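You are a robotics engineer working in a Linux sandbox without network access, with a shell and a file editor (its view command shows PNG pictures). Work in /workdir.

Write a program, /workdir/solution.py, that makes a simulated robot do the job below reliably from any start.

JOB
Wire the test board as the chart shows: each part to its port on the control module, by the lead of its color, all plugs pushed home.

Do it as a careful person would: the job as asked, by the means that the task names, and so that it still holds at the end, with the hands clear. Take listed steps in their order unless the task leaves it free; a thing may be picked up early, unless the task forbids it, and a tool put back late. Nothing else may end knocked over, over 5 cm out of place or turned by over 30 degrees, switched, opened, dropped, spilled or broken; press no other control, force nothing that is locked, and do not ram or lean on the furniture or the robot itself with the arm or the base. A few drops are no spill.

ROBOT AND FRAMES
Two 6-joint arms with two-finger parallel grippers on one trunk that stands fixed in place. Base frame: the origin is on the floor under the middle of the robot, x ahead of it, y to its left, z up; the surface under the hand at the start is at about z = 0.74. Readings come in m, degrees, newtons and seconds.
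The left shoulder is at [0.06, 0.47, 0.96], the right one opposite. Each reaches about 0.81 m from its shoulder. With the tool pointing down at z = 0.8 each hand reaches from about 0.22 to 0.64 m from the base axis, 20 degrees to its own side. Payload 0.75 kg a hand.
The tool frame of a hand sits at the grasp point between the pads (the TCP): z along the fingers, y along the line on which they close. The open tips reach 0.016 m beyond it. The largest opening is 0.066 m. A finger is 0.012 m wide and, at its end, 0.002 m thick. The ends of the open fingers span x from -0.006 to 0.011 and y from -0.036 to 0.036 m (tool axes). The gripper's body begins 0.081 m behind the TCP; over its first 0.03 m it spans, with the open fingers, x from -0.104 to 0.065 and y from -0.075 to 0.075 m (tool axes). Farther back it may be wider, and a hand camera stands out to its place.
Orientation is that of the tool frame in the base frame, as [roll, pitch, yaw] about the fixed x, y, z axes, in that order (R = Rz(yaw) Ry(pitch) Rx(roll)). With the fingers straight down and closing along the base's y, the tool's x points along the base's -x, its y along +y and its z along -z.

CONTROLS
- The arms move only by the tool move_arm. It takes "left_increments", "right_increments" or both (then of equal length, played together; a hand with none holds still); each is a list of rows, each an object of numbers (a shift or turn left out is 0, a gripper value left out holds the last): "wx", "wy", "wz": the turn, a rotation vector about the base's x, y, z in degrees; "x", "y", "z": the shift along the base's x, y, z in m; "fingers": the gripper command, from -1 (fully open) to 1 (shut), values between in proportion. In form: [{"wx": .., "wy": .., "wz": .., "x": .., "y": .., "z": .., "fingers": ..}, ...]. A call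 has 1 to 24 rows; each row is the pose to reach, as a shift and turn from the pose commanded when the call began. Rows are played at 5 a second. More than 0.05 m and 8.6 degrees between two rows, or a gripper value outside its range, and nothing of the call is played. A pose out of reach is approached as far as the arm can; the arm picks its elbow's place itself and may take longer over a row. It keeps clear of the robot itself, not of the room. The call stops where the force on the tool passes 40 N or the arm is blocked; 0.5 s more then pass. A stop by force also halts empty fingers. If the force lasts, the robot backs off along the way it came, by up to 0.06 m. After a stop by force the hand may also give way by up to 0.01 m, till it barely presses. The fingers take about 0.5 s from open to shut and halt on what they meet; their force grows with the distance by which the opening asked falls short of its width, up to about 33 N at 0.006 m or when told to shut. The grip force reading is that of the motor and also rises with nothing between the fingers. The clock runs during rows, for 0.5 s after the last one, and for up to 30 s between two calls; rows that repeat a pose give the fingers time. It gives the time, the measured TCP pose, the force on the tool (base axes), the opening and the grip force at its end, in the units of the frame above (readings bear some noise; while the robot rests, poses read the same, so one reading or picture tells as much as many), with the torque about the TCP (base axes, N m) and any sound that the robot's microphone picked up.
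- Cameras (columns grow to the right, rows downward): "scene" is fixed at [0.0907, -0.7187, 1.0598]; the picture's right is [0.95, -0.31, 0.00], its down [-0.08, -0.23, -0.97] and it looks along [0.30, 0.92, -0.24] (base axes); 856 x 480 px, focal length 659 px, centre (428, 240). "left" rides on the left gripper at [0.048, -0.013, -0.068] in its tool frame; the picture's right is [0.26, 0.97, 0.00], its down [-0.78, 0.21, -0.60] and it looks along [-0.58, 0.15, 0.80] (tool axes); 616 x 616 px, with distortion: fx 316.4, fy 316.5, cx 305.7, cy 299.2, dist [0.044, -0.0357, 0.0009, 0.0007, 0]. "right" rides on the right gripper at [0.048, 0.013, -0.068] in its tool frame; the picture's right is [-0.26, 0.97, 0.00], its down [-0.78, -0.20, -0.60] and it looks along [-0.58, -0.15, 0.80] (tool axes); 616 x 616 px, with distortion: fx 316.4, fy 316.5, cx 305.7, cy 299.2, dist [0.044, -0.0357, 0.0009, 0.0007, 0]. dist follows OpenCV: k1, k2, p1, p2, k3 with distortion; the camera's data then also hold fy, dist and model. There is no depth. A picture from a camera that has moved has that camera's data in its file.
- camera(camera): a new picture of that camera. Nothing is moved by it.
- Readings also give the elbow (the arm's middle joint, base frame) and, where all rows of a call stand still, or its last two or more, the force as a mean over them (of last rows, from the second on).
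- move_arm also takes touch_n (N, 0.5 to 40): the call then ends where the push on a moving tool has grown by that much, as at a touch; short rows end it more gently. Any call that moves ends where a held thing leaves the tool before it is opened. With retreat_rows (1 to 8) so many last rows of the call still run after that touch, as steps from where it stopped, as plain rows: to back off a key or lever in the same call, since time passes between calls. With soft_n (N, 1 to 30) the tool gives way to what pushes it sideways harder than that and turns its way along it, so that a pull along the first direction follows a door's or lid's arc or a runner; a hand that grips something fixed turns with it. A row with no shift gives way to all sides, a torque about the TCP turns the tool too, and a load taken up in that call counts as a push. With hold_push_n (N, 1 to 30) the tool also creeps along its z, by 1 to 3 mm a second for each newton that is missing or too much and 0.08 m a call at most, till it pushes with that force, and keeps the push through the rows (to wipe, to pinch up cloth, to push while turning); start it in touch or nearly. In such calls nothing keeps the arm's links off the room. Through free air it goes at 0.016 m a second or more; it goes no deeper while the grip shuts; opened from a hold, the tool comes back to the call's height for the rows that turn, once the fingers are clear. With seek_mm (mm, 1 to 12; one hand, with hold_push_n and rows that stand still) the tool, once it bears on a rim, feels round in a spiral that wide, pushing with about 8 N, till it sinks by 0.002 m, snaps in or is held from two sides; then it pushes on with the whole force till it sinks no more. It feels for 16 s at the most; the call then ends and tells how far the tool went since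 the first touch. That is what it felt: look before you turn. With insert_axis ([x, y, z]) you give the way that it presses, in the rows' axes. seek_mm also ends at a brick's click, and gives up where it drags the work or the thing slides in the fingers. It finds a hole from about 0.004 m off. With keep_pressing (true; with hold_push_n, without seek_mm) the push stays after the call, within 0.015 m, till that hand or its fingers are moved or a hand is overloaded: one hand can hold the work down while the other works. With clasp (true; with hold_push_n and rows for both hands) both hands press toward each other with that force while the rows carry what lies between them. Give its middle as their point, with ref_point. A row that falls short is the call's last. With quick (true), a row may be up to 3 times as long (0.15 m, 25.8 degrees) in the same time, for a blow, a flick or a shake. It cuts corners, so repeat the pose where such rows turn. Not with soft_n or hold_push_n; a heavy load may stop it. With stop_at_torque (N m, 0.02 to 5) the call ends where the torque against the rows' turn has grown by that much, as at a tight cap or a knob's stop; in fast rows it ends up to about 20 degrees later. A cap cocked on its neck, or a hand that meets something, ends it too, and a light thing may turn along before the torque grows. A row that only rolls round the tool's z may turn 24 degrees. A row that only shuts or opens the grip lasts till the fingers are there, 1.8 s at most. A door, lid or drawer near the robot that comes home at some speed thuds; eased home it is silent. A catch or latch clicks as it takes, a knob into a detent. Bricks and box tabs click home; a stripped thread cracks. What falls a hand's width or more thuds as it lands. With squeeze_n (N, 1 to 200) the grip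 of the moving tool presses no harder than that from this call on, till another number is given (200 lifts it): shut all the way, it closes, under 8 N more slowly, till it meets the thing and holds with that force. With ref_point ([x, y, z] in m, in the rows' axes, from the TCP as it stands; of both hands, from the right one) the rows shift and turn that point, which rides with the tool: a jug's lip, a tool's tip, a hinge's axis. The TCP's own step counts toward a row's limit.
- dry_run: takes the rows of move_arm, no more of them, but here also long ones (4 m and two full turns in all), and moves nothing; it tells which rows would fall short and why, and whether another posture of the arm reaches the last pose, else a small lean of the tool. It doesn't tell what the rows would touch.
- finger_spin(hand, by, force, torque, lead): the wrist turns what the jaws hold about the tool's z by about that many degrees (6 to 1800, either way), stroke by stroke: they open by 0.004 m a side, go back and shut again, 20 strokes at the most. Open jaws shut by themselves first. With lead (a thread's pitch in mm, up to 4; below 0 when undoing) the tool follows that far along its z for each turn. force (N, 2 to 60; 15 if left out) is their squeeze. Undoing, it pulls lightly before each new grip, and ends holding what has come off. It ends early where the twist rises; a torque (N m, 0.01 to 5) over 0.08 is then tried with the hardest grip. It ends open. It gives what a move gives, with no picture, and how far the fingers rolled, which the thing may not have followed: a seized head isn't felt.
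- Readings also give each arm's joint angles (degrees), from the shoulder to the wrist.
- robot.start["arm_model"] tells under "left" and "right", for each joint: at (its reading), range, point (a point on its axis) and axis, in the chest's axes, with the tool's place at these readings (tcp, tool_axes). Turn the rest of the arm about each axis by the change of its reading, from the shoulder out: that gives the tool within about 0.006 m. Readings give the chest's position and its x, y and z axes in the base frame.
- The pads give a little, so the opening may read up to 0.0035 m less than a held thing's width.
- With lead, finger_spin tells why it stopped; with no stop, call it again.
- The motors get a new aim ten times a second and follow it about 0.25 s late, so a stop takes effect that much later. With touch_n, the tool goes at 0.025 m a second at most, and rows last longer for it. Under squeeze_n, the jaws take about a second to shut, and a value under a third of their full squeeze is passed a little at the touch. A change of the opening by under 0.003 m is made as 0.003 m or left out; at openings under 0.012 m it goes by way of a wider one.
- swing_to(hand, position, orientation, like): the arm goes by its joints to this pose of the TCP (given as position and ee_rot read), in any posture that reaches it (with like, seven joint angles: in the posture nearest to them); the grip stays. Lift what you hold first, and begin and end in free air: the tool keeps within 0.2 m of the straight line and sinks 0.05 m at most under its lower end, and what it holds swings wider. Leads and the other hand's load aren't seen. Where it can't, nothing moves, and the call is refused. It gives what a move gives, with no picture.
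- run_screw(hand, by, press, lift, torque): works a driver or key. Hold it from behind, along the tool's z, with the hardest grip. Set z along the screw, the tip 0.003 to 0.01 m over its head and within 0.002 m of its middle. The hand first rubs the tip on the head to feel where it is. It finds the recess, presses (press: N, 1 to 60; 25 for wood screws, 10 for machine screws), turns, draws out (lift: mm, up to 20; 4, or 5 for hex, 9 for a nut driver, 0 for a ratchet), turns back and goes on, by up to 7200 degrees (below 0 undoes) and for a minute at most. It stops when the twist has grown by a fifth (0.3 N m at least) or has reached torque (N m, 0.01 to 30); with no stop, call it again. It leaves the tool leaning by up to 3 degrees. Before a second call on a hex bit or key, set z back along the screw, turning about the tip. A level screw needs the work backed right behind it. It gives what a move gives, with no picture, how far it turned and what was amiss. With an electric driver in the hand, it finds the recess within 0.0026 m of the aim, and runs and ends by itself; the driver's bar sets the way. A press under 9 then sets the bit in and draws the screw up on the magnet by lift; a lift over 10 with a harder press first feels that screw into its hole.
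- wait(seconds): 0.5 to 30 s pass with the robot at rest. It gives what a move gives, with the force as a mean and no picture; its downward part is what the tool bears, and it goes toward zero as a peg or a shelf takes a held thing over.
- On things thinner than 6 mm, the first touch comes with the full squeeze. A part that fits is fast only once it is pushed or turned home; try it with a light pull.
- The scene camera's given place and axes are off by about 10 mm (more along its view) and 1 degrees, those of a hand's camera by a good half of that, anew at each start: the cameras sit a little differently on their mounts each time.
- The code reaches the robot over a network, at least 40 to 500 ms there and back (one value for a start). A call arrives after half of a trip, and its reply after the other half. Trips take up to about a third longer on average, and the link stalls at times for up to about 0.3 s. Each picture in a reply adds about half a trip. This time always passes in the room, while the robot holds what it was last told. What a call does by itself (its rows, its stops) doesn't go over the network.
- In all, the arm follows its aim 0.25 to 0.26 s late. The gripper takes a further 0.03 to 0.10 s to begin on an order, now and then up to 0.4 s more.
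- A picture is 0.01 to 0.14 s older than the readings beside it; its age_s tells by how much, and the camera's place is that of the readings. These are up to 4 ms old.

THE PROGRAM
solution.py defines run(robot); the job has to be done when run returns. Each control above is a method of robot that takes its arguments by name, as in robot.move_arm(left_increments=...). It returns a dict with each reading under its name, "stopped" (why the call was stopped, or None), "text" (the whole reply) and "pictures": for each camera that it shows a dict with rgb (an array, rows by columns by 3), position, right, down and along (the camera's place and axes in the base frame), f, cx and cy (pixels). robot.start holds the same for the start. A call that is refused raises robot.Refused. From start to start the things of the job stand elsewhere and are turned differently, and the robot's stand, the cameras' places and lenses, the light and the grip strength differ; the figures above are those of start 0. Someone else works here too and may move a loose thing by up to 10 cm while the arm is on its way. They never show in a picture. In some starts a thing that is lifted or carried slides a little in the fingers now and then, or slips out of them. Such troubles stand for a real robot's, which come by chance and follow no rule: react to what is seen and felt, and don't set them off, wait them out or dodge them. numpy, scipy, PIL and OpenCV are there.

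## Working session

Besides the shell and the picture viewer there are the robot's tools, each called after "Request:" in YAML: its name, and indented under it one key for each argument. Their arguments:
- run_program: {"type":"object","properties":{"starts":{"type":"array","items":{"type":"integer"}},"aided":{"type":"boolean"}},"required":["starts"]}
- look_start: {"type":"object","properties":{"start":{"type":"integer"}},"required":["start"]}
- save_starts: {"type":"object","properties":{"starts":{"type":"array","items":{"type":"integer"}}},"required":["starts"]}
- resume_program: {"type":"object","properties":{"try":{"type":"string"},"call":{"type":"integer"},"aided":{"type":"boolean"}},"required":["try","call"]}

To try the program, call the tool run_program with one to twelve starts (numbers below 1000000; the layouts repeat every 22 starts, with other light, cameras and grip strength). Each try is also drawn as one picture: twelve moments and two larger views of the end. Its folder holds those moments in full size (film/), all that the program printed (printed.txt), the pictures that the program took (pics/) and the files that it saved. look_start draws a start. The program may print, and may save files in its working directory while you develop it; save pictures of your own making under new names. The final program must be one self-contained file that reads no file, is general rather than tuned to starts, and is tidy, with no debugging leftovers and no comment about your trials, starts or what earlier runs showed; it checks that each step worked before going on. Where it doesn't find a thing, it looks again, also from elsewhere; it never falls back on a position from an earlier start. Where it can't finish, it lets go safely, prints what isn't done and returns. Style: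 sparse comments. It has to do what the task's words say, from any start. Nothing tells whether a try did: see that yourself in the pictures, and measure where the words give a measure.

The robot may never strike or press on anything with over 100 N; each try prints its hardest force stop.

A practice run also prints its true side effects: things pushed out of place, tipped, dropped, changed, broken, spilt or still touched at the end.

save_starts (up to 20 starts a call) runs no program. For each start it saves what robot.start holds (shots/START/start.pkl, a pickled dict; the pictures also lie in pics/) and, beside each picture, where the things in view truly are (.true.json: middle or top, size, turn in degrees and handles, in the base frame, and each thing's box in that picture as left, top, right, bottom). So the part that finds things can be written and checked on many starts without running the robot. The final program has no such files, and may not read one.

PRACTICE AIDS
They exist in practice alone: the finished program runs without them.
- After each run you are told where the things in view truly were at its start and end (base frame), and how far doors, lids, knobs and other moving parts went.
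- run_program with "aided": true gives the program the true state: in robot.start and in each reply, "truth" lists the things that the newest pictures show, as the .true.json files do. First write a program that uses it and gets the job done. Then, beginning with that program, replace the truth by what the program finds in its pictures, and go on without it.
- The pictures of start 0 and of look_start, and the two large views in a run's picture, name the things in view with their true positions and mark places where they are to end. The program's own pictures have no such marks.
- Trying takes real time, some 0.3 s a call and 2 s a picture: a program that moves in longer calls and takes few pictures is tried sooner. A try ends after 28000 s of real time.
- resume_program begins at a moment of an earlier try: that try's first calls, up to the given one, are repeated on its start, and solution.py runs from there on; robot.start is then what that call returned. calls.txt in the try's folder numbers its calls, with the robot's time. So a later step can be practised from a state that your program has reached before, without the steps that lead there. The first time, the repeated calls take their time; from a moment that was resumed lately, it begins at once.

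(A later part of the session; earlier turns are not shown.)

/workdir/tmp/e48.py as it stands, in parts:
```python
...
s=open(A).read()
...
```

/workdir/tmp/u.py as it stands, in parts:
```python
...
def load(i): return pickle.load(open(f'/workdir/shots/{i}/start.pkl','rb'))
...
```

```bash
cd /workdir; python3 - <<'EOF'
import pickle,glob,numpy as np
mx=[]
for d in sorted(glob.glob('/workdir/runs/034*')+glob.glob('/workdir/runs/031*')):
    L=pickle.load(open(d+'/log.pkl','rb'))
    q=[(e[s+'_joint angles'][1],s[0]) for n,k,e in L if 'left_position' in e for s in ('left','right')]
    mx.append(max(q))
print(mx)
EOF
```

```text
[(56.6, 'l'), (57.3, 'r'), (60.6, 'l'), (54.8, 'r'), (54.6, 'r'), (57.0, 'l'), (60.1, 'l'), (58.4, 'l'), (59.2, 'l'), (63.0, 'l'), (57.3, 'l'), (57.4, 'l'), (58.1, 'l'), (55.2, 'r'), (57.0, 'l'), (57.9, 'l'), (59.7, 'r'), (58.7, 'l'), (58.6, 'r'), (54.9, 'r'), (57.0, 'l'), (58.0, 'l'), (58.7, 'l'), (60.3, 'r')]
```

```bash
cd /workdir && ls && cat tmp/build.sh && wc -l src/* && cat src/i_errand.py
```

```text
__pycache__
old
pics
runs
shots
solution.py
src
start0
tmp
#!/bin/bash
# usage: build.sh [extra.py]  (dev build)   |   build.sh final
cd /workdir
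if [ "$1" = final ]; then cat src/[a-y]_*.py | grep -v '#D$' > solution.py; else cat src/[a-y]_*.py "$@" tmp/hooks.py > solution.py; fi
python3 -m py_compile solution.py
   120 src/a_geom.py
   179 src/b_edges.py
   170 src/c_models.py
   281 src/d_plugs.py
    64 src/d_sheet.py
   161 src/e_arm.py
    72 src/f_room.py
   236 src/g_plan.py
   214 src/h_bench.py
   536 src/i_errand.py
    85 src/j_job.py
  2118 total
# ---------------------------------------------------------------- one plug on its way to its socket

PLUG_WIDTHS, SIDE_WIDTHS, CABLE_WIDTHS = (0.0158, 0.0177), (0.0135, 0.0158), (-0.001, 0.0075)
AROUND_PLUG, CLOSE_AROUND, LETTING_GO, CAGE = 0.030, 0.0245, 0.027, 0.0205
FINGER_PLACES = {(back, opening, lift): 0.6 * (back is not None) + 1.4 * (opening < AROUND_PLUG) + lift ** 2 / 14
                 for back in (None, 11.5, 21.5) for opening in (AROUND_PLUG, CLOSE_AROUND) for lift in (0, 4)}
PINCHED, CROWDED = 0.0013, 65
AIMS = ((0, 0.3), (0, 1.8), (0, -1.2), (1.5, 0.8), (-1.5, 0.8))
NOSE_TIP = np.array([NOSE[1, 0] * MM, 0, 0])
DOWN = np.array([0, 0, -1.0])
ROLLING = ((0, 0, 0, 40), (0, 35, 0, 40), (0, 70, 0, 40), (62, 53, 68, 35), (95, 20, 72, 25), (135, 0, 72, 25),
           (120, 0, 60, 15), (120, 0, 56, 3))  # yaw, pitch, roll, height


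def on_side(plug):
    return abs(plug[2, 1]) > abs(plug[2, 2])


class Errand:
    """`held` is the plug's pose in the tool's frame, while it is in the fingers, and `rest` where it last lay.

    `hint` is where to look for it.
    """

    def __init__(self, bench, colour, name):
        self.bench, self.survey, self.planner = bench, bench.survey, bench.planner
        self.colour, self.name = colour, name
        self.arm = self.held = self.hint = self.rest = None
        self.failed_grasps, self.failed_places, self.pinched = [], [], []
        self.tugs = self.failures = self.stretches = self.rolled = self.handed = self.doubted_grips = self.pushes = 0
        self.begun = self.askew = self.home = False

    @property
    def plug(self):
        return self.arm.tool @ self.held

    @property
    def pad(self):
        return apply(inv(self.held), PAD)

    @property
    def anchor(self):
        return self.bench.anchor(self.colour)

    @property
    def hands(self):
        return [arm for arm, _ in self.planner.ways_in(self.name)]

    # ------------------------------------------------------------ taking up

    def level(self, plug):
        """A lying plug's pose with its flattest side up, and without the slight leans that are only noise."""
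        middle = apply(plug, MIDDLE)
        middle[2] = max(middle[2], self.survey.table + 0.004)
        pitch = np.clip(-np.arcsin(plug[2, 0]), -30 * DEG, 30 * DEG)
        roll = np.clip(wrap(4 * np.arctan2(plug[2, 1], plug[2, 2])) / 4, -15 * DEG, 15 * DEG)
        return lying(middle, heading(plug), roll * (abs(roll) > 9 * DEG), pitch * (abs(pitch) > 5 * DEG))

    def refit(self, plug, radius, good=is_plug):
        """A sighting of the plug near where it was seen; None if it isn't there."""
        view = self.arm.look()
        images = plug_images(view, self.colour)
        fit = plug_near(view, images, slopes(view, images), apply(plug, MIDDLE), self.survey.table,
                        heading(plug) + np.arange(-18, 19, 6) * DEG, radius)
        note("  refit", round(fit.share, 2), is_plug(fit), show(view.T @ fit.T), gap(view.T @ fit.T, plug)[3:] / MM)  #D
        masks = self.bench.leads_in(view, inv(view.T) @ self.survey.board)
        return Sighting(view, fit.T, masks, self.colour) if good(fit) else None

    def finger_place(self, sightings, tilts):
        """The tilt, and where along the plug, how wide open and how high the fingers meet least else."""
        plug, choices = self.level(sightings[-1].plug), []
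        for tilt, place in itertools.product(tilts, FINGER_PLACES):
            back, opening, lift = place
            X = needed_space(grasp(tilt, back, lift), opening)
            in_board = self.planner.in_plate(apply(plug, X)) | self.planner.under_plugs(apply(plug, X))
            crowd = crowding(sightings, plug, X) + 3 * int(in_board.sum())
            if self.planner.ease(self.arm, self.arm.tool, plug @ grasp(tilt, back, lift)) < -2:
                crowd = np.inf
            cost = np.sqrt(crowd) + FINGER_PLACES[place] + 2.5 * self.failed_places.count(place) - 0.5 * tilts[tilt]
            choices.append((cost, crowd, tilt, place))
        note("  place", min(choices, key=lambda choice: choice[0])[1:], max(choices, key=lambda choice: (choice[3] == (None, AROUND_PLUG, 0), tilts[choice[2]]))[1:3])  #D
        return min(choices, key=lambda choice: choice[0])[1:]

    def take_up(self, sighting, tilts):
        """Grip a plug with one of these tilts. Tells whether it did, which it doesn't among other leads."""
        arm = self.arm
        self.bench.use(arm)
        arm.travel(backed(self.level(sighting.plug) @ grasp(max(tilts, key=tilts.get)), 0.05), 0.85, AROUND_PLUG)
        near = self.refit(sighting.plug, 0.012)
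        if near is None:
            raise Failed("the plug was not where it had been seen")
        crowd, tilt, place = self.finger_place([sighting, near], tilts)
        if crowd > CROWDED * (1 + self.tugs / 2) / (1 + 2 * self.failures):
            return False
        back, opening, lift = place
        grip = grasp(tilt, back, max(lift, 4 * on_side(near.plug)))
        arm.slide(backed(self.level(near.plug) @ grip, 0.02), 0.012, opening=opening if opening < AROUND_PLUG else None)
        plug = self.level((self.refit(near.plug, 0.005) or near).plug)
        too_low = apply(plug, corners(BODY) * MM)[:, 2].min() + MM - apply(plug @ grip, FINGER_TIPS)[:, 2].min()
        self.failed_places.append(place)
        self.shut_at(shift(z=max(0, too_low)) @ plug @ grip, (SIDE_WIDTHS[0], PLUG_WIDTHS[1]))
        self.failed_places.pop()
        self.held, self.rest = inv(grip), plug
        return True

    def shut_at(self, target, widths):
        short = self.arm.reach(target)[2]
        if short > 0.007:
            raise Failed("the fingers did not get down")
        if short > 0.003:  # The fingers can't shut while they lean on the table.
            self.arm.press([shift(z=short - 0.0015) @ target], np.zeros((1, 3)))
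        self.arm.grip(0)
        note("  grip", self.arm.opening)  #D
        if not widths[0] < self.arm.opening < widths[1]:
            raise Failed("the fingers did not close on the right thing")

    def check_grip(self):
        if self.arm.opening < SIDE_WIDTHS[0]:
            self.held = None
            raise Failed("the plug slipped out")

    def look_at_held(self):
        view = self.arm.look()
        fit = held_plug(view, self.colour, self.arm.mount @ self.held, self.pad)
        note("  in hand", round(fit.share, 2), [fit.share_of(k) for k in range(2)], untwist(inv(self.held) @ inv(self.arm.mount) @ fit.T) * U)  #D
        held = inv(self.arm.mount) @ fit.T
        plausible = norm(apply(inv(held), PAD) - self.pad) < 0.005 and norm(gap(held, self.held)[:3]) < 10 * DEG
        if fit.share > (0.45 if plausible else 0.6):
            self.held = held
        self.askew = fit.share < (0.65 if self.arm.opening > 0.0173 else 0.45 if plausible else 0.6)
        return view

    def draped(self, view):
        """Whether another lead hangs over the plug in the fingers."""
        T = self.arm.mount @ self.held
        body, whole = (view.hull(apply(T, box * MM)) for box in (corners(BODY), np.r_[corners(BODY), corners(NOSE)]))
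        body &= 1 - view.hull(apply(T, corners(NOSE) * MM), 4)
        covered = [np.sum(coloured(view, colour) & (cv2.erode(body if colour == "white" else whole, disc(4)) > 0))
                   for colour in COLOURS if colour != self.colour]
        note("  draped", int(max(covered)))  #D
        return max(covered) > 200

    def lift(self):
        """Lift the plug, and draw it out from under a lead that comes up with it."""
        for _ in range(3):
            self.arm.slide(shift(z=0.04) @ self.arm.tool, 0.015)
            self.check_grip()
            if not self.draped(self.look_at_held()):
                return
            drawn = pose(p=-0.045 * self.plug[:3, 0] * [1, 1, 0] + 0.035 * DOWN) @ self.arm.tool
            if self.planner.ease(self.arm, drawn) < 0:
                return
            self.arm.slide(drawn, 0.012)

    # ------------------------------------------------------------ drawing a plug into the open by its cable

    def pinch(self, grip, opening):
        """Shut on a cable. If it arches above the pads, try higher up, and at last just close the fingers under it."""
        for height in (0, 0.008, 0.016):
            self.shut_at(backed(grip, height), CABLE_WIDTHS)
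            if self.arm.opening > PINCHED:
                return
            self.arm.grip(opening)
        self.shut_at(grip, CABLE_WIDTHS)

    def tug(self, sighting, seen):
        table, anchor = self.survey.table, self.anchor
        cable = [row for row in sighting.cable(table) if anchor is None or norm(row[1:3] - anchor[:2]) > 0.07]
        untried = [row for row in cable if all(norm(row[1:3] - place) > 0.02 for place in self.pinched[-3:])]
        room = self.bench.room(self.colour)
        x, y, _ = apply(inv(self.survey.board), sighting.middle) / MM
        hangs = not seen and (x < TABLE_SPACE[0][0] or y < TABLE_SPACE[0][1])
        swing = self.planner.swing(sighting.plug, cable, anchor) if hangs else None
        shortest = min(0.075, 0.025 + 0.01 * self.tugs)
        plan = (swing or self.planner.tug(sighting.plug, untried, anchor, room, shortest)
                or self.planner.tug(sighting.plug, cable, anchor, room, shortest))
        self.tugs += 1
        if plan is None:
            raise Failed("the cable can't be reached")
        self.arm, grip, opening, angle, pull = plan
        note(" tug", self.colour, show(sighting.plug), self.arm.side, (apply(grip, FINGER_END) / MM).round(), "yaw", round(heading(grip @ tilted(0)) / DEG), "tilt", round(np.arccos(-grip[2, 2]) / DEG), "opening", round(opening, 3), pull / MM)  #D
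        self.pinched.append(apply(grip, FINGER_END)[:2])
        self.bench.use(self.arm)
        self.arm.travel(backed(grip, 0.04), 0.85, opening)
        view = self.arm.look()
        lead = cv2.GaussianBlur(Map.of(view, np.float32(coloured(view, self.colour)), table + 0.003), (0, 0), 1.5)
        along, across = np.array([np.cos(angle), np.sin(angle), 0]), np.array([-np.sin(angle), np.cos(angle), 0])
        offsets = np.arange(-14, 15) * MM
        score = sum(lead[tuple(Map.cell(apply(grip, FINGER_END) + s * MM * along + np.outer(offsets, across)).T)]
                    for s in range(-8, 9, 4))
        note("  cable", round(score.max(), 1), offsets[score.argmax()] / MM)  #D
        if score.max() < 1.5:
            raise Failed("the cable was not where it had been seen")
        grip = pose(p=offsets[score.argmax()] * across) @ grip
        self.arm.slide(backed(grip, 0.02), 0.01)
        self.pinch(grip, opening)
        top = 0.09 if swing else 0.028
        arc = ((0.05, 0.012), (0.3, top), (0.9, top), (1, 0.006))
        self.arm.glide([pose(p=s * pull - height * DOWN) @ grip for s, height in arc], 0.012, touch_n=25)
        note("  pulled", self.arm.opening)  #D
        self.hint = (sighting.middle + pull)[:2]
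        self.let_go()

    # ------------------------------------------------------------ laying down

    def carry(self, plug):
        stopped = self.arm.travel(plug @ inv(self.held), self.survey.table + 0.085, step=0.022)
        self.hint = self.arm.tool[:2, 3]
        self.check_grip()
        if stopped:
            raise Failed("the lead or the hand caught on something")

    def spot(self, turns, worth=lambda spot: 0, plug=None):
        def total(spot):
            T = spot @ inv(self.held)
            winds_up = abs(inverse(self.arm.side, T)[5] - self.arm.joints[5]) > 240 * DEG
            return 3 * min(self.planner.ease_above(self.arm, T) - 3, 0) - 60 * winds_up + worth(spot)

        plug = self.plug if plug is None else plug
        spot = self.planner.spot(plug, self.anchor, self.bench.room(self.colour), turns, total)
        if spot is None:
            raise Failed("there was no place to lay the plug down")
        note("  spot", show(spot), round(total(spot), 1))  #D
        return spot

    def let_go(self, opening=LETTING_GO):
        self.arm.relax()
        self.arm.grip(max(opening, self.arm.opening))
        self.arm.slide(backed(self.arm.tool, 0.05), 0.02)
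        self.held = None

    def lay_down(self, spot):
        self.carry(shift(z=0.012) @ spot)
        self.arm.reach(spot @ inv(self.held))
        self.let_go()

    def straighten(self, sighting):
        """Draw the kinks out of a lead whose other end is home. Tells whether the arm got far enough for it."""
        bend = sighting.bend(self.survey.table, self.anchor)
        cost, poses = self.planner.stretch(self.arm, self.rest, self.held, self.anchor, bend)
        note("  straighten", round(cost, 1), "bend", round(bend / DEG), poses and show(poses[-1] @ self.held))  #D
        stopped = not poses or self.arm.glide(poses, 0.012, touch_n=22)
        note("  taut", round(norm(apply(self.plug, [BOOT_END * MM, 0, 0]) - self.anchor) / MM, 1), self.arm.reply[self.arm.side + "_ft_force"], stopped)  #D
        self.arm.look()  #D
        self.hint = self.arm.tool[:2, 3]
        self.check_grip()
        return cost < 8 and not stopped

    def roll_over(self, bend):
        """Curl the cable flatwise and set the plug down past its tipping point, if possible not the last way round."""
        def path(spot, way):
            poses = []
            for yaw, pitch, roll, height in ROLLING:
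                turned = turn("z", way * yaw * DEG) @ turn("y", pitch * DEG) @ turn("x", way * roll * DEG)
                T = shift(z=height * MM) @ spot @ about(MIDDLE, turned) @ inv(self.held)
                lowest = apply(T, HAND_POINTS)[:, 2].min() - self.survey.table
                poses.append(shift(z=max(0, min(10, height - 1) * MM - lowest)) @ T)
            return poses

        def worth(spot, way):
            poses, to_board = path(spot, way), inv(self.survey.board)
            from_sockets = -max(apply(to_board @ T, HAND_POINTS)[:, 0].max() for T in poses[-2:]) / MM - 40
            from_trunk = min(backed(T, HAND)[0, 3] for T in poses) / MM - 205
            ease = min(from_sockets / 3, from_trunk / 3)
            ease = ease if ease < -12 else min(ease, self.planner.ease(self.arm, *poses))
            outward = max(0, abs((to_board @ spot)[1, 3] - 0.03) - 0.24)
            if self.anchor is not None:
                outward += 4 * max(0, norm(apply(poses[-3] @ self.held, [-0.05, 0, 0]) - self.anchor) - CABLE_LENGTH)
            kinked = np.cos(heading(spot) - heading(straight)) < 0.7
            return (3 * min(ease - 1, 0) - 60 * norm((spot - straight)[:2, 3]) - 200 * outward - 7 * kinked
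                    - 20 * (way == self.rolled) + 1.5 * (np.cos(heading(spot) + way * ROLLING[-1][0] * DEG) - 1))

        straight = self.plug @ about(MIDDLE, turn("z", -bend))
        spot = self.spot(range(-60, 61, 30), lambda spot: max(worth(spot, 1), worth(spot, -1)), straight)
        way = max((1, -1), key=lambda way: worth(spot, way))
        if worth(spot, way) < -45:
            raise Failed("there was no room to roll the plug over")
        note("  roll curled", way, "bend", round(bend / DEG), round(worth(spot, way), 1), "anchored", self.anchor is not None)  #D
        poses, self.rolled = path(spot, way), way
        self.carry(poses[0] @ self.held)
        if not self.arm.glide(poses[1:-1], 0.02):
            self.arm.reach(poses[-1])
        self.let_go(0.022)

    def lay_flat(self, sighting):
        """Roll a plug off its side. Kinks that hold it there are drawn out first."""
        bend = sighting.bend(self.survey.table)
        self.rolled = self.rolled or np.sign(bend)
        if self.anchor is not None and abs(bend) > 40 * DEG:
            self.stretches += 1
            if not self.straighten(sighting) and self.stretches % 2:
                self.lay_down(self.spot((0,)))
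                return
            bend = 0
        self.roll_over(bend)

    def hand_over(self):
        """Lay the plug where the hand that serves its socket gets at it."""
        ways = self.planner.ways_in(self.name)
        taker = max(ways, key=ways.get)[0]
        tilts = sorted(tilt for each, tilt in ways if each is taker)

        def ease(spot, tilt):
            return min(0, min(self.planner.ease_above(taker, spot @ about(MIDDLE, turn("z", a * DEG)) @ grasp(tilt))
                              for a in (-25, 25)) - 6)

        def worth(spot):
            backward = max(0, abs(heading(spot)) - 100 * DEG)
            return (2 * self.handed * max(ease(spot, 0), ease(spot, 20)) + max(-5, ease(spot, tilts[0]))
                    - 4 * (self.handed - 1) * backward)

        self.handed += 1
        farthest = 20 * min(self.handed, 5)
        self.lay_down(self.spot(np.linspace(-farthest, farthest, 3 if self.handed == 1 else 5), worth))

    def regrip(self):
        """Set the plug down between barely open fingers, and grip it as its socket needs. Tells whether it did.

        Its cable is first bent a little too far, so that the plug doesn't spring away.
        """
        ways = self.planner.ways_in(self.name)
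        grip = grasp(max((way for way in ways if way[0] is self.arm), key=ways.get)[1])
        halfway = moved(grip, gap(inv(self.held), grip) / 2)
        spot = self.spot(-heading(self.plug) / DEG * np.array([0, 0.25, 0.5, 0.75, 1]), lambda spot: 3 * min(
            self.planner.ease_above(self.arm, spot @ inv(self.held), spot @ halfway, spot @ grip) - 3, 0))
        x, y, _ = apply(spot, MIDDLE) - apply(self.rest, TRAIL)
        beyond = np.clip(1.5 * wrap(heading(spot) - np.arctan2(y, x)), -28 * DEG, 28 * DEG)
        bent = [shift(z=0.012) @ spot @ about(MIDDLE, turn("z", share * beyond)) for share in (1, 0.5, 0)]
        note("  retilt", round(np.arctan2(self.held[2, 0], -self.held[2, 2]) / DEG), round(np.arccos(-grip[2, 2]) / DEG), round(beyond / DEG), [self.planner.ease(self.arm, plug @ inv(self.held), spot @ inv(self.held)) > 0 for plug in bent].count(False))  #D
        down = spot @ inv(self.held)
        self.carry(max(bent, key=lambda plug: self.planner.ease(self.arm, plug @ inv(self.held), down) > 0))
        self.arm.reach(down)
        self.arm.grip(CAGE)
        self.held = None
        self.arm.slide(shift(z=0.002) @ spot @ grip, 0.004)
        seen = self.refit(spot, 0.012, lambda fit: fit.share > 0.7 and fit.count > 20)
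        plugs = [self.level(seen.plug), lying(seen.middle, heading(spot))] if seen else []
        plugs = [plug for plug in plugs if self.planner.ease(self.arm, plug @ grip) > -1]
        if not plugs:
            self.let_go()
            return False
        self.shut_at(plugs[0] @ grip, PLUG_WIDTHS)
        self.held, self.rest = inv(grip), plugs[0]
        self.lift()
        return True

    # ------------------------------------------------------------ plugging in

    def ready(self, enough=1.0):
        """Whether the plug is held by its middle, and at a tilt with which the arm reaches its socket."""
        x, _, z = self.pad / MM
        ease = self.planner.ease(self.arm, self.survey.socket(self.name) @ inv(self.held))
        note("  pad", self.pad / MM, "ease", round(ease, 1))  #D
        return -24.5 < x < -8 and -5 < z < 6 and ease > min(enough, max(self.planner.ways_in(self.name).values()) - 1.3)

    def at_socket(self, socket, depth, y=0.0, z=0.0):
        """The plug with its nose so many millimetres into the socket and off its middle."""
        skew = self.planner.skew(self.arm, socket, self.held)
        return socket @ shift(depth * MM, y * MM, z * MM) @ skew @ pose(p=-NOSE_TIP)

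    def locate(self, socket=None):
        """The plug in the fingers and its socket, both from one picture. An unseen socket stays where it was."""
        view = self.look_at_held()
        whole = np.r_[corners(BODY), corners(NOSE), corners([[-50, -4, -4], [-28, 4, 4]])] * MM
        view.blocked |= view.hull(apply(self.arm.mount @ self.held, whole), 3)
        fit = self.bench.fit_board(self.arm, view)
        if fit and socket is None:
            self.survey.add(self.arm, view, fit)
        if fit and (socket is None or fit.count > 100 or fit.share_of(list(SOCKETS).index(self.name))[0] >= 10):
            socket = view.T @ fit.T @ shift(y=SOCKETS[self.name] * MM)
        note("  board", fit and (fit.count, round(fit.share, 2), fit.share_of(list(SOCKETS).index(self.name))), "plug", socket is None or untwist(inv(socket) @ self.plug) * U)  #D
        return socket

    def approach(self):
        """Carry the plug before its socket, and give the socket's pose as it is seen from there."""
        for depth, height in ((-26, 0), (-18, 0), (-60, 20)):
            self.carry(self.at_socket(self.survey.socket(self.name), depth, z=height))
            socket = self.locate()
            if socket is not None:
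                return socket
        raise Failed("the socket was not seen")

    def depth(self, socket):
        return apply(inv(socket) @ self.plug, NOSE_TIP)[0] / MM

    def press(self, socket, places, forces):
        self.arm.press([self.at_socket(socket, *place) @ inv(self.held) for place in places],
                       np.outer(np.broadcast_to(forces, len(places)), socket[:3, 0]))
        note("   press", np.max(forces), apply(inv(socket) @ self.plug, NOSE_TIP) / MM, untwist(inv(socket) @ self.plug)[:3] / DEG, self.arm.reply[self.arm.side + "_ft_force"], round(self.arm.read[1] / DEG, 1))  #D

    def stir(self, socket, depth, radius, force, steps=12):
        """Push along the socket while the nose goes round a small circle."""
        angles = np.linspace(0, 2 * np.pi, steps + 1)
        places = [(depth, radius * np.cos(a), radius * np.sin(a)) for a in angles] + [(depth,)]
        self.press(socket, places, np.minimum(force, 6 + 4 * np.arange(len(places))))

    def enter(self, socket):
        """Feel the nose into the slot."""
        self.press(socket, [(-2,), (-1,), (0,), (1,), (2,), (2,), (2,)], [0, 0, 0, 0, 1, 3, 5])
        for radius in (1.3, 2.6):
            if self.depth(socket) < 4:
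                self.stir(socket, 2.5, radius, 6)
            if self.depth(socket) > 1.8:
                self.stir(socket, self.depth(socket) + 2.5, 0.8, 11, 6)
            if self.arm.snapped or self.depth(socket) > 4.8:
                return True
        return False

    def push_home(self, socket):
        """Push harder and harder until the plug snaps in, and then on to the bottom."""
        for force in (16, 22, 26, 28, 31):
            if not self.arm.snapped:
                self.stir(socket, min(10.5, self.depth(socket) + 3), 0.6, force, 6)
        if self.arm.snapped:
            self.stir(socket, 10.5, 0.3, 18, 5)
        return self.arm.snapped

    def insert(self):
        """Tells whether the held plug snapped home. Where its nose misses the slot, it aims a little elsewhere."""
        socket = self.approach()
        for depth in (-17, -10):
            if not self.ready(0):
                return False
            self.arm.slide(self.at_socket(socket, depth) @ inv(self.held), 0.004)
            socket = self.locate(socket)
        for y, z in AIMS:
            aim = socket @ shift(0, y * MM, z * MM)
            self.arm.slide(self.at_socket(aim, -4) @ inv(self.held), 0.004)
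            self.arm.snapped = False
            entered = self.enter(aim)
            if entered and self.push_home(aim):
                return True
            self.arm.relax()
            self.arm.slide(pose(p=-(self.depth(aim) + 12) * MM * aim[:3, 0]) @ self.arm.tool, 0.005)
            self.check_grip()
            socket = self.locate(socket)
            if entered:
                raise Failed("the plug did not go home")
        return False

    def inspect(self):
        """Look at a plug that was put in, and push it again unless it is seen to be home. Tells whether it pushed."""
        ways = self.planner.ways_in(self.name)
        self.arm, tilt = max(ways, key=ways.get)
        self.bench.use(self.arm)
        self.arm.travel(backed(self.survey.socket(self.name) @ grasp(tilt), 0.05), HIGH, AROUND_PLUG)
        view, board = self.bench.see(self.arm)
        out = self.bench.stands_out(view, board, self.name)
        self.home = out is not None and out < (1.8 if self.pushes else 1.0)
        if self.home or self.pushes == 2:
            return False
        socket = view.T @ board @ shift(y=SOCKETS[self.name] * MM)
        plug = socket @ shift(-(out or 0) * MM)
        self.arm.slide(backed(plug @ grasp(tilt), 0.022), 0.01)
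        self.arm.snapped = False
        self.pushes += 1
        try:
            self.shut_at(plug @ grasp(tilt), (SIDE_WIDTHS[0], 0.025))
            self.held = inv(self.arm.tool) @ plug
            self.push_home(socket)
        except Failed:
            note("FAILED", self.colour, self.name, "inspection", _sys.exc_info()[1])  #D
            if self.arm.opening < SIDE_WIDTHS[0]:
                del self.bench.seated[self.name]
                self.pushes = 0
        self.let_go()
        return True

    # ------------------------------------------------------------ the steps in their order

    def choose(self, sighting):
        """The best arm for a plug and the worth of its good tilts, shunning those that have failed."""
        plug, sideways = self.level(sighting.plug), on_side(sighting.plug)
        costs = dict.fromkeys(self.survey.arms, 0)
        if sideways and self.anchor is not None:
            bend = sighting.bend(self.survey.table, self.anchor)
            costs = {arm: self.planner.stretch(arm, plug, inv(grasp(15)), self.anchor, bend)[0] for arm in costs}
        options = {(arm, tilt): worth - costs[arm] - sum(12 * np.exp(-abs(tilt - failed) / 15)
                                                         for other, failed in self.failed_grasps if other is arm)
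                   for (arm, tilt), worth in self.planner.grasps(plug, self.name, sideways).items()}
        if not options:
            return None, {}
        best, enough = max(options, key=options.get)[0], max(options.values()) - 4
        return best, {tilt: worth for (arm, tilt), worth in options.items() if arm is best and worth > enough}

    def bring(self, sighting):
        """Take the held plug into its socket, or to where it can be taken up better. Tells whether it is home."""
        if self.arm.opening < PLUG_WIDTHS[0]:
            self.lay_flat(sighting)
            return False
        self.lift()
        if self.anchor is not None and abs(sighting.bend(self.survey.table)) > 70 * DEG:
            self.straighten(sighting)
        for _ in range(4 if self.arm in self.hands else 0):
            self.doubted_grips += self.askew
            if self.askew and self.doubted_grips % 3:
                break
            if not self.ready():
                if not self.regrip():
                    return False
            elif self.insert():
                self.let_go()
                return True
        self.hand_over()
        return False

    def recover(self):
        """Let go of what is in the fingers, on the table."""
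        if self.held is not None:
            try:
                self.lay_down(shift(z=0.006) @ self.spot((0,)))
            except Failed:
                self.let_go()
        elif self.arm is not None:
            self.let_go()

    def step(self, sighting, seen=True):
        """One go at a loose plug, or at its cable if the plug isn't seen. Tells whether it is home."""
        self.hint, self.begun = sighting.middle[:2], True
        self.arm, tilts = self.choose(sighting) if seen else (None, {})
        note(" take", self.colour, show(sighting.plug), self.arm and self.arm.side, tilts and max(tilts, key=tilts.get), "for", self.name)  #D
        try:
            if tilts and self.failures < 2 and self.take_up(sighting, tilts):
                return self.bring(sighting)
            self.failures, tilts = 0, {}
            self.tug(sighting, seen)
        except Failed as why:
            note("FAILED", self.colour, self.name, why)  #D
            print(f"Another go is needed at {self.colour} to {self.name}: {why}.")
            if tilts:
                self.failures += 1
                self.failed_grasps.append((self.arm, max(tilts, key=tilts.get)))
            self.recover()
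        return False
```

```bash
cd /workdir && cat src/j_job.py && cat src/h_bench.py
```

```text
# ---------------------------------------------------------------- the job

def expected_place(bench, colour, name):
    """Where the loose plug for a socket was last seen, drawn after the lead's other end if that is home."""
    side = np.sign(2 * SOCKETS[name] - sum(map(SOCKETS.get, bench.wiring[colour])))
    place = max(bench.last_seen[colour], key=lambda place: side * place[1], default=None)
    anchor = bench.anchor(colour)
    if place is None or anchor is None:
        return place
    return anchor[:2] + (place - anchor[:2]) * min(1, 0.345 / norm(place - anchor[:2]))


def find_end(bench, errand):
    """A sighting of the loose plug for a socket, well in view: of two, the one on the socket's side."""
    colour = errand.colour
    side = np.sign(SOCKETS[errand.name] - SOCKETS[bench.wiring[colour][1]])
    found = bench.scan({colour: 1}, errand.hint, errand.hands)[colour]
    if len(found) == 1 and side * np.sin(heading(found[0].plug)) < 0 and not errand.begun and errand.anchor is None:
        found = bench.scan({colour: 2}, errand.hint, errand.hands)[colour] or found
    if not found:
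        return None
    if not errand.begun:
        best = max(found, key=lambda sighting: side * sighting.middle[1])
    else:
        best = min(found, key=lambda sighting: norm(sighting.middle[:2] - errand.hint))
    if best.shows(apply(best.plug, corners([[-75, -28, 0], [15, 28, 0]]) * MM))[1].any():
        again = bench.look_at(best.middle[:2], [colour], errand.hands).get(colour, [])
        best = next((sighting for sighting in again if norm(sighting.middle - best.middle) < 0.03), best)
    return best


def attend(bench, errand):
    """Go at one plug until it is home."""
    if not errand.begun:
        errand.hint = expected_place(bench, errand.colour, errand.name)
    unseen = 0
    for _ in range(10):
        if errand.name in bench.seated or unseen == 3 or bench.out_of_time:
            return
        checkpoint(bench)  #D
        seen = find_end(bench, errand)
        sighting = seen or bench.loose_end(errand.colour, errand.hands)
        unseen += seen is None
        if sighting is None:
            return
        if errand.step(sighting, seen is not None):
            bench.seated[errand.name], errand.home = errand.colour, True
            note("SEATED", errand.colour, errand.name, round(errand.arm.reply["t"]))  #D


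def work(bench, errands):
    """Wire the leads until a round of inspection finds all plugs home."""
    for _ in range(5):
        for errand in errands:
            attend(bench, errand)
        checkpoint(bench)  #D
        put_in = [errand for errand in errands if errand.name in bench.seated]
        put_in.sort(key=lambda errand: -SOCKETS[errand.name])
        pushed = [errand.name for errand in put_in if errand.inspect()]
        note("DOUBTED", pushed)  #D
        if not pushed and (len(put_in) == len(errands) or bench.out_of_time):
            return


def run(robot):
    bench, errands = Bench(robot), []
    try:
        bench.calibrate()
        bench.read_wiring()
        # Each lead goes into its part first, so that it is pulled and not pushed over the table.
        errands = [Errand(bench, colour, name) for colour, names in bench.wiring.items() for name in names]
        bench.last_seen = {colour: [sighting.middle[:2] for sighting in found]
                           for colour, found in bench.scan(dict.fromkeys(COLOURS, 2)).items()}
        work(bench, errands)
    except (Failed, robot.Refused) as why:
        print("Stopped:", why)
    for arm in bench.arms.values():
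        with contextlib.suppress(Failed):
            bench.park(arm)
    missing = [f"{errand.colour} to {errand.name}" for errand in errands if not errand.home]
    if errands and not missing:
        print("All ten plugs are home.")
    else:
        print("Not done:", ", ".join(missing) or "all leads")
# ---------------------------------------------------------------- looking over the bench

PARKED = {"left": stance(0.33, 0.45, 1.0, 0, 0), "right": stance(0.33, -0.42, 1.0, 0, 0)}
BOARD_VIEWS = {"left": [(0.42, 0.14, 0.90, 0, 45), (0.40, 0.05, 0.87, 45, 10), (0.38, 0.28, 0.88, -40, 20),
                        (0.38, 0.22, 0.92, 0, 35), (0.44, 0.10, 0.93, 0, 30)],
               "right": [(0.42, -0.02, 0.90, 0, 45), (0.38, -0.10, 0.87, -40, 15), (0.36, -0.05, 0.87, 60, 30),
                         (0.38, -0.10, 0.92, 0, 35), (0.44, -0.06, 0.93, 0, 30)]}
CHART_VIEWS = [(-0.07, -0.13, 0.28, 0, 35), (-0.05, -0.15, 0.22, 0, 45), (-0.07, -0.20, 0.26, 0, 40),
               (-0.07, -0.08, 0.26, 0, 40), (-0.05, -0.24, 0.22, 0, 45), (-0.10, -0.16, 0.18, 0, 50),
               (-0.05, -0.28, 0.20, 25, 45), (-0.05, -0.08, 0.24, -15, 42)]
LOOKOUTS = [(-0.17, 0.20), (-0.17, -0.20), (-0.25, -0.24), (-0.25, 0.16), (-0.11, 0.24), (-0.11, -0.2), (-0.11, 0.02),
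            (-0.25, -0.04), (-0.22, 0.34), (-0.11, 0.38)]
BOARD_SPACE = [[-2, -900, -38], [900, 900, 40]]
LABEL_SPACE = [[PLATE_FRONT - 1, PLATE_ENDS[0], -38], [0, PLATE_ENDS[1], -26]]
TABLE_SPACE = [[-300, -330, -39], [0, 520, -38]]
HIGH = 0.87
PATIENCE = 4000


class Bench:
    def __init__(self, robot):
        self.arms = {side: Arm(robot, side) for side in ("left", "right")}
        self.survey = Survey(list(self.arms.values()))
        self.parked, self.seated, self.wiring = set(), {}, None
        self.planner = Planner(self.survey, self.seated)
        self.start_views = {side: View(robot.start["pictures"][side]) for side in self.arms}
        self.last_seen = {colour: [] for colour in COLOURS}
        self.clutter = {colour: np.zeros(Map.SIZE, bool) for colour in COLOURS}

    @property
    def out_of_time(self):
        return max(arm.reply["t"] for arm in self.arms.values()) > PATIENCE

    def park(self, arm):
        for _ in range(3):
            if arm.side not in self.parked and not arm.travel(PARKED[arm.side], HIGH, FULL_OPENING):
                self.parked.add(arm.side)

    def use(self, arm):
        for other in self.arms.values():
            if other is not arm:
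                self.park(other)
        self.parked.discard(arm.side)

    def find_fingers(self, arm):
        """Learn how the hand's camera sits, from the picture that shows the fingers best."""
        fits = [find_mount(self.start_views[arm.side], arm.nominal, arm.opening)]
        for place in BOARD_VIEWS[arm.side]:
            if fits[-1].share > 0.92:
                break
            arm.travel(stance(*place), HIGH, FULL_OPENING)
            view = arm.look()
            view.blocked[:] = 0
            fits.append(find_mount(view, arm.nominal, arm.opening))
        arm.mount = max(fits, key=lambda fit: fit.share).T
        note("mount", arm.side, [round(fit.share, 2) for fit in fits], untwist(inv(arm.nominal) @ arm.mount) * U)  #D

    def calibrate(self):
        for side, arm in self.arms.items():
            self.use(arm)
            self.find_fingers(arm)
            good = 0
            for place in BOARD_VIEWS[side] * 2:
                arm.travel(stance(*place), HIGH, FULL_OPENING)
                view = arm.look()
                fit = self.survey.fit_board(arm, view, radius=24) if good else search_board(view, arm.mount[:3, 3])
                if fit and self.survey.add(arm, view, fit):
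                    gains = None if good else white_gains(view, fit)
                    arm.gains = arm.gains if gains is None else gains
                    good += 1
                if good == 3:
                    break
            if not good:
                raise Failed("the board was not found")
            arm.travel(stance(0.44, 0.15 if side == "left" else -0.15, 0.86, 0, 15), HIGH)
            arm.feel_dead_band()
        note("board", self.survey.state[12:] * [1e3, 1e3, 1e3, 57.3], self.survey.state[:12] / DEG)  #D

    def read_wiring(self):
        for side, place in itertools.product(("right", "left"), CHART_VIEWS):
            arm, T = self.arms[side], self.survey.board @ stance(*place)
            if self.planner.ease(arm, T) > 2:
                self.use(arm)
                arm.travel(T, HIGH, FULL_OPENING)
                view = arm.look()
                self.wiring = read_chart(view, inv(view.T) @ self.survey.board)
                note("wiring", side, CHART_VIEWS.index(place), self.wiring)  #D
                if self.wiring:
                    return
        raise Failed("the chart could not be read")

    def fit_board(self, arm, view):
        """The board's fit, with the leads in front of it left out."""
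        view = copy.copy(view)
        leads = np.any([coloured(view, colour) for colour in ("red", "green", "blue")], 0)
        view.blocked = view.blocked | cv2.dilate(leads.astype(np.uint8), disc(3))
        fit = self.survey.fit_board(arm, view, self.seated)
        if fit is None or fit.share < 0.78:
            wider = self.survey.fit_board(arm, view, self.seated, 28)
            if wider and (fit is None or merit(wider) > 1.2 * merit(fit)):
                return wider
        return fit

    def see(self, arm):
        """A picture, and the board's pose in its camera's frame."""
        view = arm.look()
        fit = self.fit_board(arm, view)
        return view, fit.T if fit and self.survey.add(arm, view, fit) else inv(view.T) @ self.survey.board

    def leads_in(self, view, board):
        """Masks of the leads in a picture, by colour, without the board and the plugs that stick in it."""
        def region(*boxes):
            mask = behind(inv(board)[:3, 3], far, np.array(boxes) * MM, 0).reshape(pixels.shape[:2])
            return cv2.resize(np.uint8(mask), view.blocked.shape[::-1], interpolation=cv2.INTER_NEAREST) > 0

        pixels = np.dstack(np.meshgrid(*(np.arange(1.5, size, 4) for size in view.size)))
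        far = apply(inv(board), view.rays(pixels))
        plugs = [BODY + [[-2, SOCKETS[name] - 2, -2], [2, SOCKETS[name] + 2, 2]] for name in self.seated]
        free = ~region(BOARD_SPACE, *plugs)
        wood = region(TABLE_SPACE) & ~region(LABEL_SPACE)
        return {colour: coloured(view, colour) & free & (wood | (colour != "white")) for colour in COLOURS}

    def watch(self, place, hands):
        """A picture of a place on the table and the masks of the leads in it; None if no camera gets there."""
        def cost(arm):
            return (lookouts[arm][1] + 12 * (arm.side in self.parked) + 12 * (arm not in hands)
                    + 80 * abs(place[1] - SHOULDER[arm.side][1]))

        lookouts = {arm: self.planner.lookout(arm, place) for arm in self.arms.values()}
        arm = min(lookouts, key=cost)
        if lookouts[arm][0] is None:
            return None, None
        self.use(arm)
        arm.travel(lookouts[arm][0], HIGH, FULL_OPENING)
        view, board = self.see(arm)
        table, masks = self.survey.table, self.leads_in(view, board)
        visible = Map.of(view, (view.blocked == 0).astype(np.uint8), table) > 0
        for colour, mask in masks.items():
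            self.clutter[colour][visible] = Map.of(view, mask.astype(np.uint8), table + 0.005)[visible] > 0
        note(" look", arm.side, (np.array(place) / MM).round(), lookouts[arm][1])  #D
        return view, masks

    def look_at(self, place, colours, hands):
        """Sightings of the loose plugs of these colours around a place, by colour."""
        view, masks = self.watch(place, hands)
        if view is None:
            return {}
        return {colour: [Sighting(view, fit.T, masks, colour)
                         for fit in find_plugs(view, colour, self.survey.table, masks[colour])
                         if norm((apply(view.T @ fit.T, MIDDLE) - view.T[:3, 3])[:2]) < 0.25] for colour in colours}

    def far_end(self, colour):
        """The pose of a plug at the end of what shows of an anchored cable; None if too little shows."""
        anchor, cells = self.anchor(colour), np.argwhere(self.clutter[colour])
        if anchor is None or not len(cells):
            return None
        places = np.c_[Map.place(cells), np.full(len(cells), self.survey.table + 0.005)]
        pieces = cv2.connectedComponents(cv2.dilate(np.uint8(self.clutter[colour]), disc(10)))[1][tuple(cells.T)]
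        X, (low, high) = apply(inv(self.survey.board), places)[:, :2] / MM, np.array(TABLE_SPACE)[:, :2]
        places = places[(pieces == np.bincount(pieces).argmax()) & np.all((low < X) & (X < high), 1)]
        if len(places) < 200:
            return None
        end = places[np.linalg.norm(places - anchor, axis=1).argmax()]
        x, y, _ = end - places[np.linalg.norm(places - end, axis=1) < 0.04].mean(0)
        return flat(*end, np.arctan2(y, x)) @ shift(-BOOT_END * MM)

    def loose_end(self, colour, hands):
        """For a plug that is hidden or hangs over the table's edge: a sighting found by following its cable."""
        plug, sighting = self.far_end(colour), None
        for _ in range(3):
            view, masks = (None, None) if plug is None else self.watch(apply(plug, [-0.08, 0, 0])[:2], hands)
            if view is None:
                break
            sighting, plug = Sighting(view, inv(view.T) @ plug, masks, colour), self.far_end(colour)
            note("  loose end", show(sighting.plug))  #D
            if plug is not None and norm((plug - sighting.plug)[:3, 3]) < 0.03:
                break
        return sighting

    def scan(self, wanted, hint=None, hands=()):
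        """Look at one place after another until so many loose plugs of each colour are found."""
        places = [apply(self.survey.board, [x, y, 0])[:2] for x, y in LOOKOUTS]
        if hint is not None:
            places = [hint] + sorted(places, key=lambda place: norm((place - hint) * [1.5, 1]))
        found = {colour: [] for colour in wanted}
        for place in places:
            missing = [colour for colour in wanted if len(found[colour]) < wanted[colour]]
            if not missing:
                break
            for colour, sightings in self.look_at(place, missing, hands).items():
                note("   sees", colour, [show(s.plug) for s in sightings])  #D
                for new in sightings:
                    if all(norm((new.middle - old.middle)[:2]) > 0.025 for old in found[colour]):
                        found[colour].append(new)
        return found

    def room(self, colour):
        """Distance to the nearest other lead, in mm, over the map."""
        others = np.any([mask for other, mask in self.clutter.items() if other != colour], 0)
        return cv2.distanceTransform((~others).astype(np.uint8), cv2.DIST_L2, 3)

    def anchor(self, colour):
        """Where a lead's cable leaves the plug that is home; None if neither is."""
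        names = [name for name in self.wiring[colour] if name in self.seated]
        return apply(self.survey.socket(names[0]), [BOOT_END * MM, 0, 0]) if names else None

    def stands_out(self, view, board, name):
        """How far the plug stands out of this socket, in mm; None if it isn't seen there."""
        socket = board @ shift(y=SOCKETS[name] * MM)
        plug = seated_plug(view, self.seated[name], socket)
        note("  check", name, plug and (round(plug.share, 2), plug.count, untwist(inv(socket) @ plug.T) * U))  #D
        return -(inv(socket) @ plug.T)[0, 3] / MM if plug else None
```

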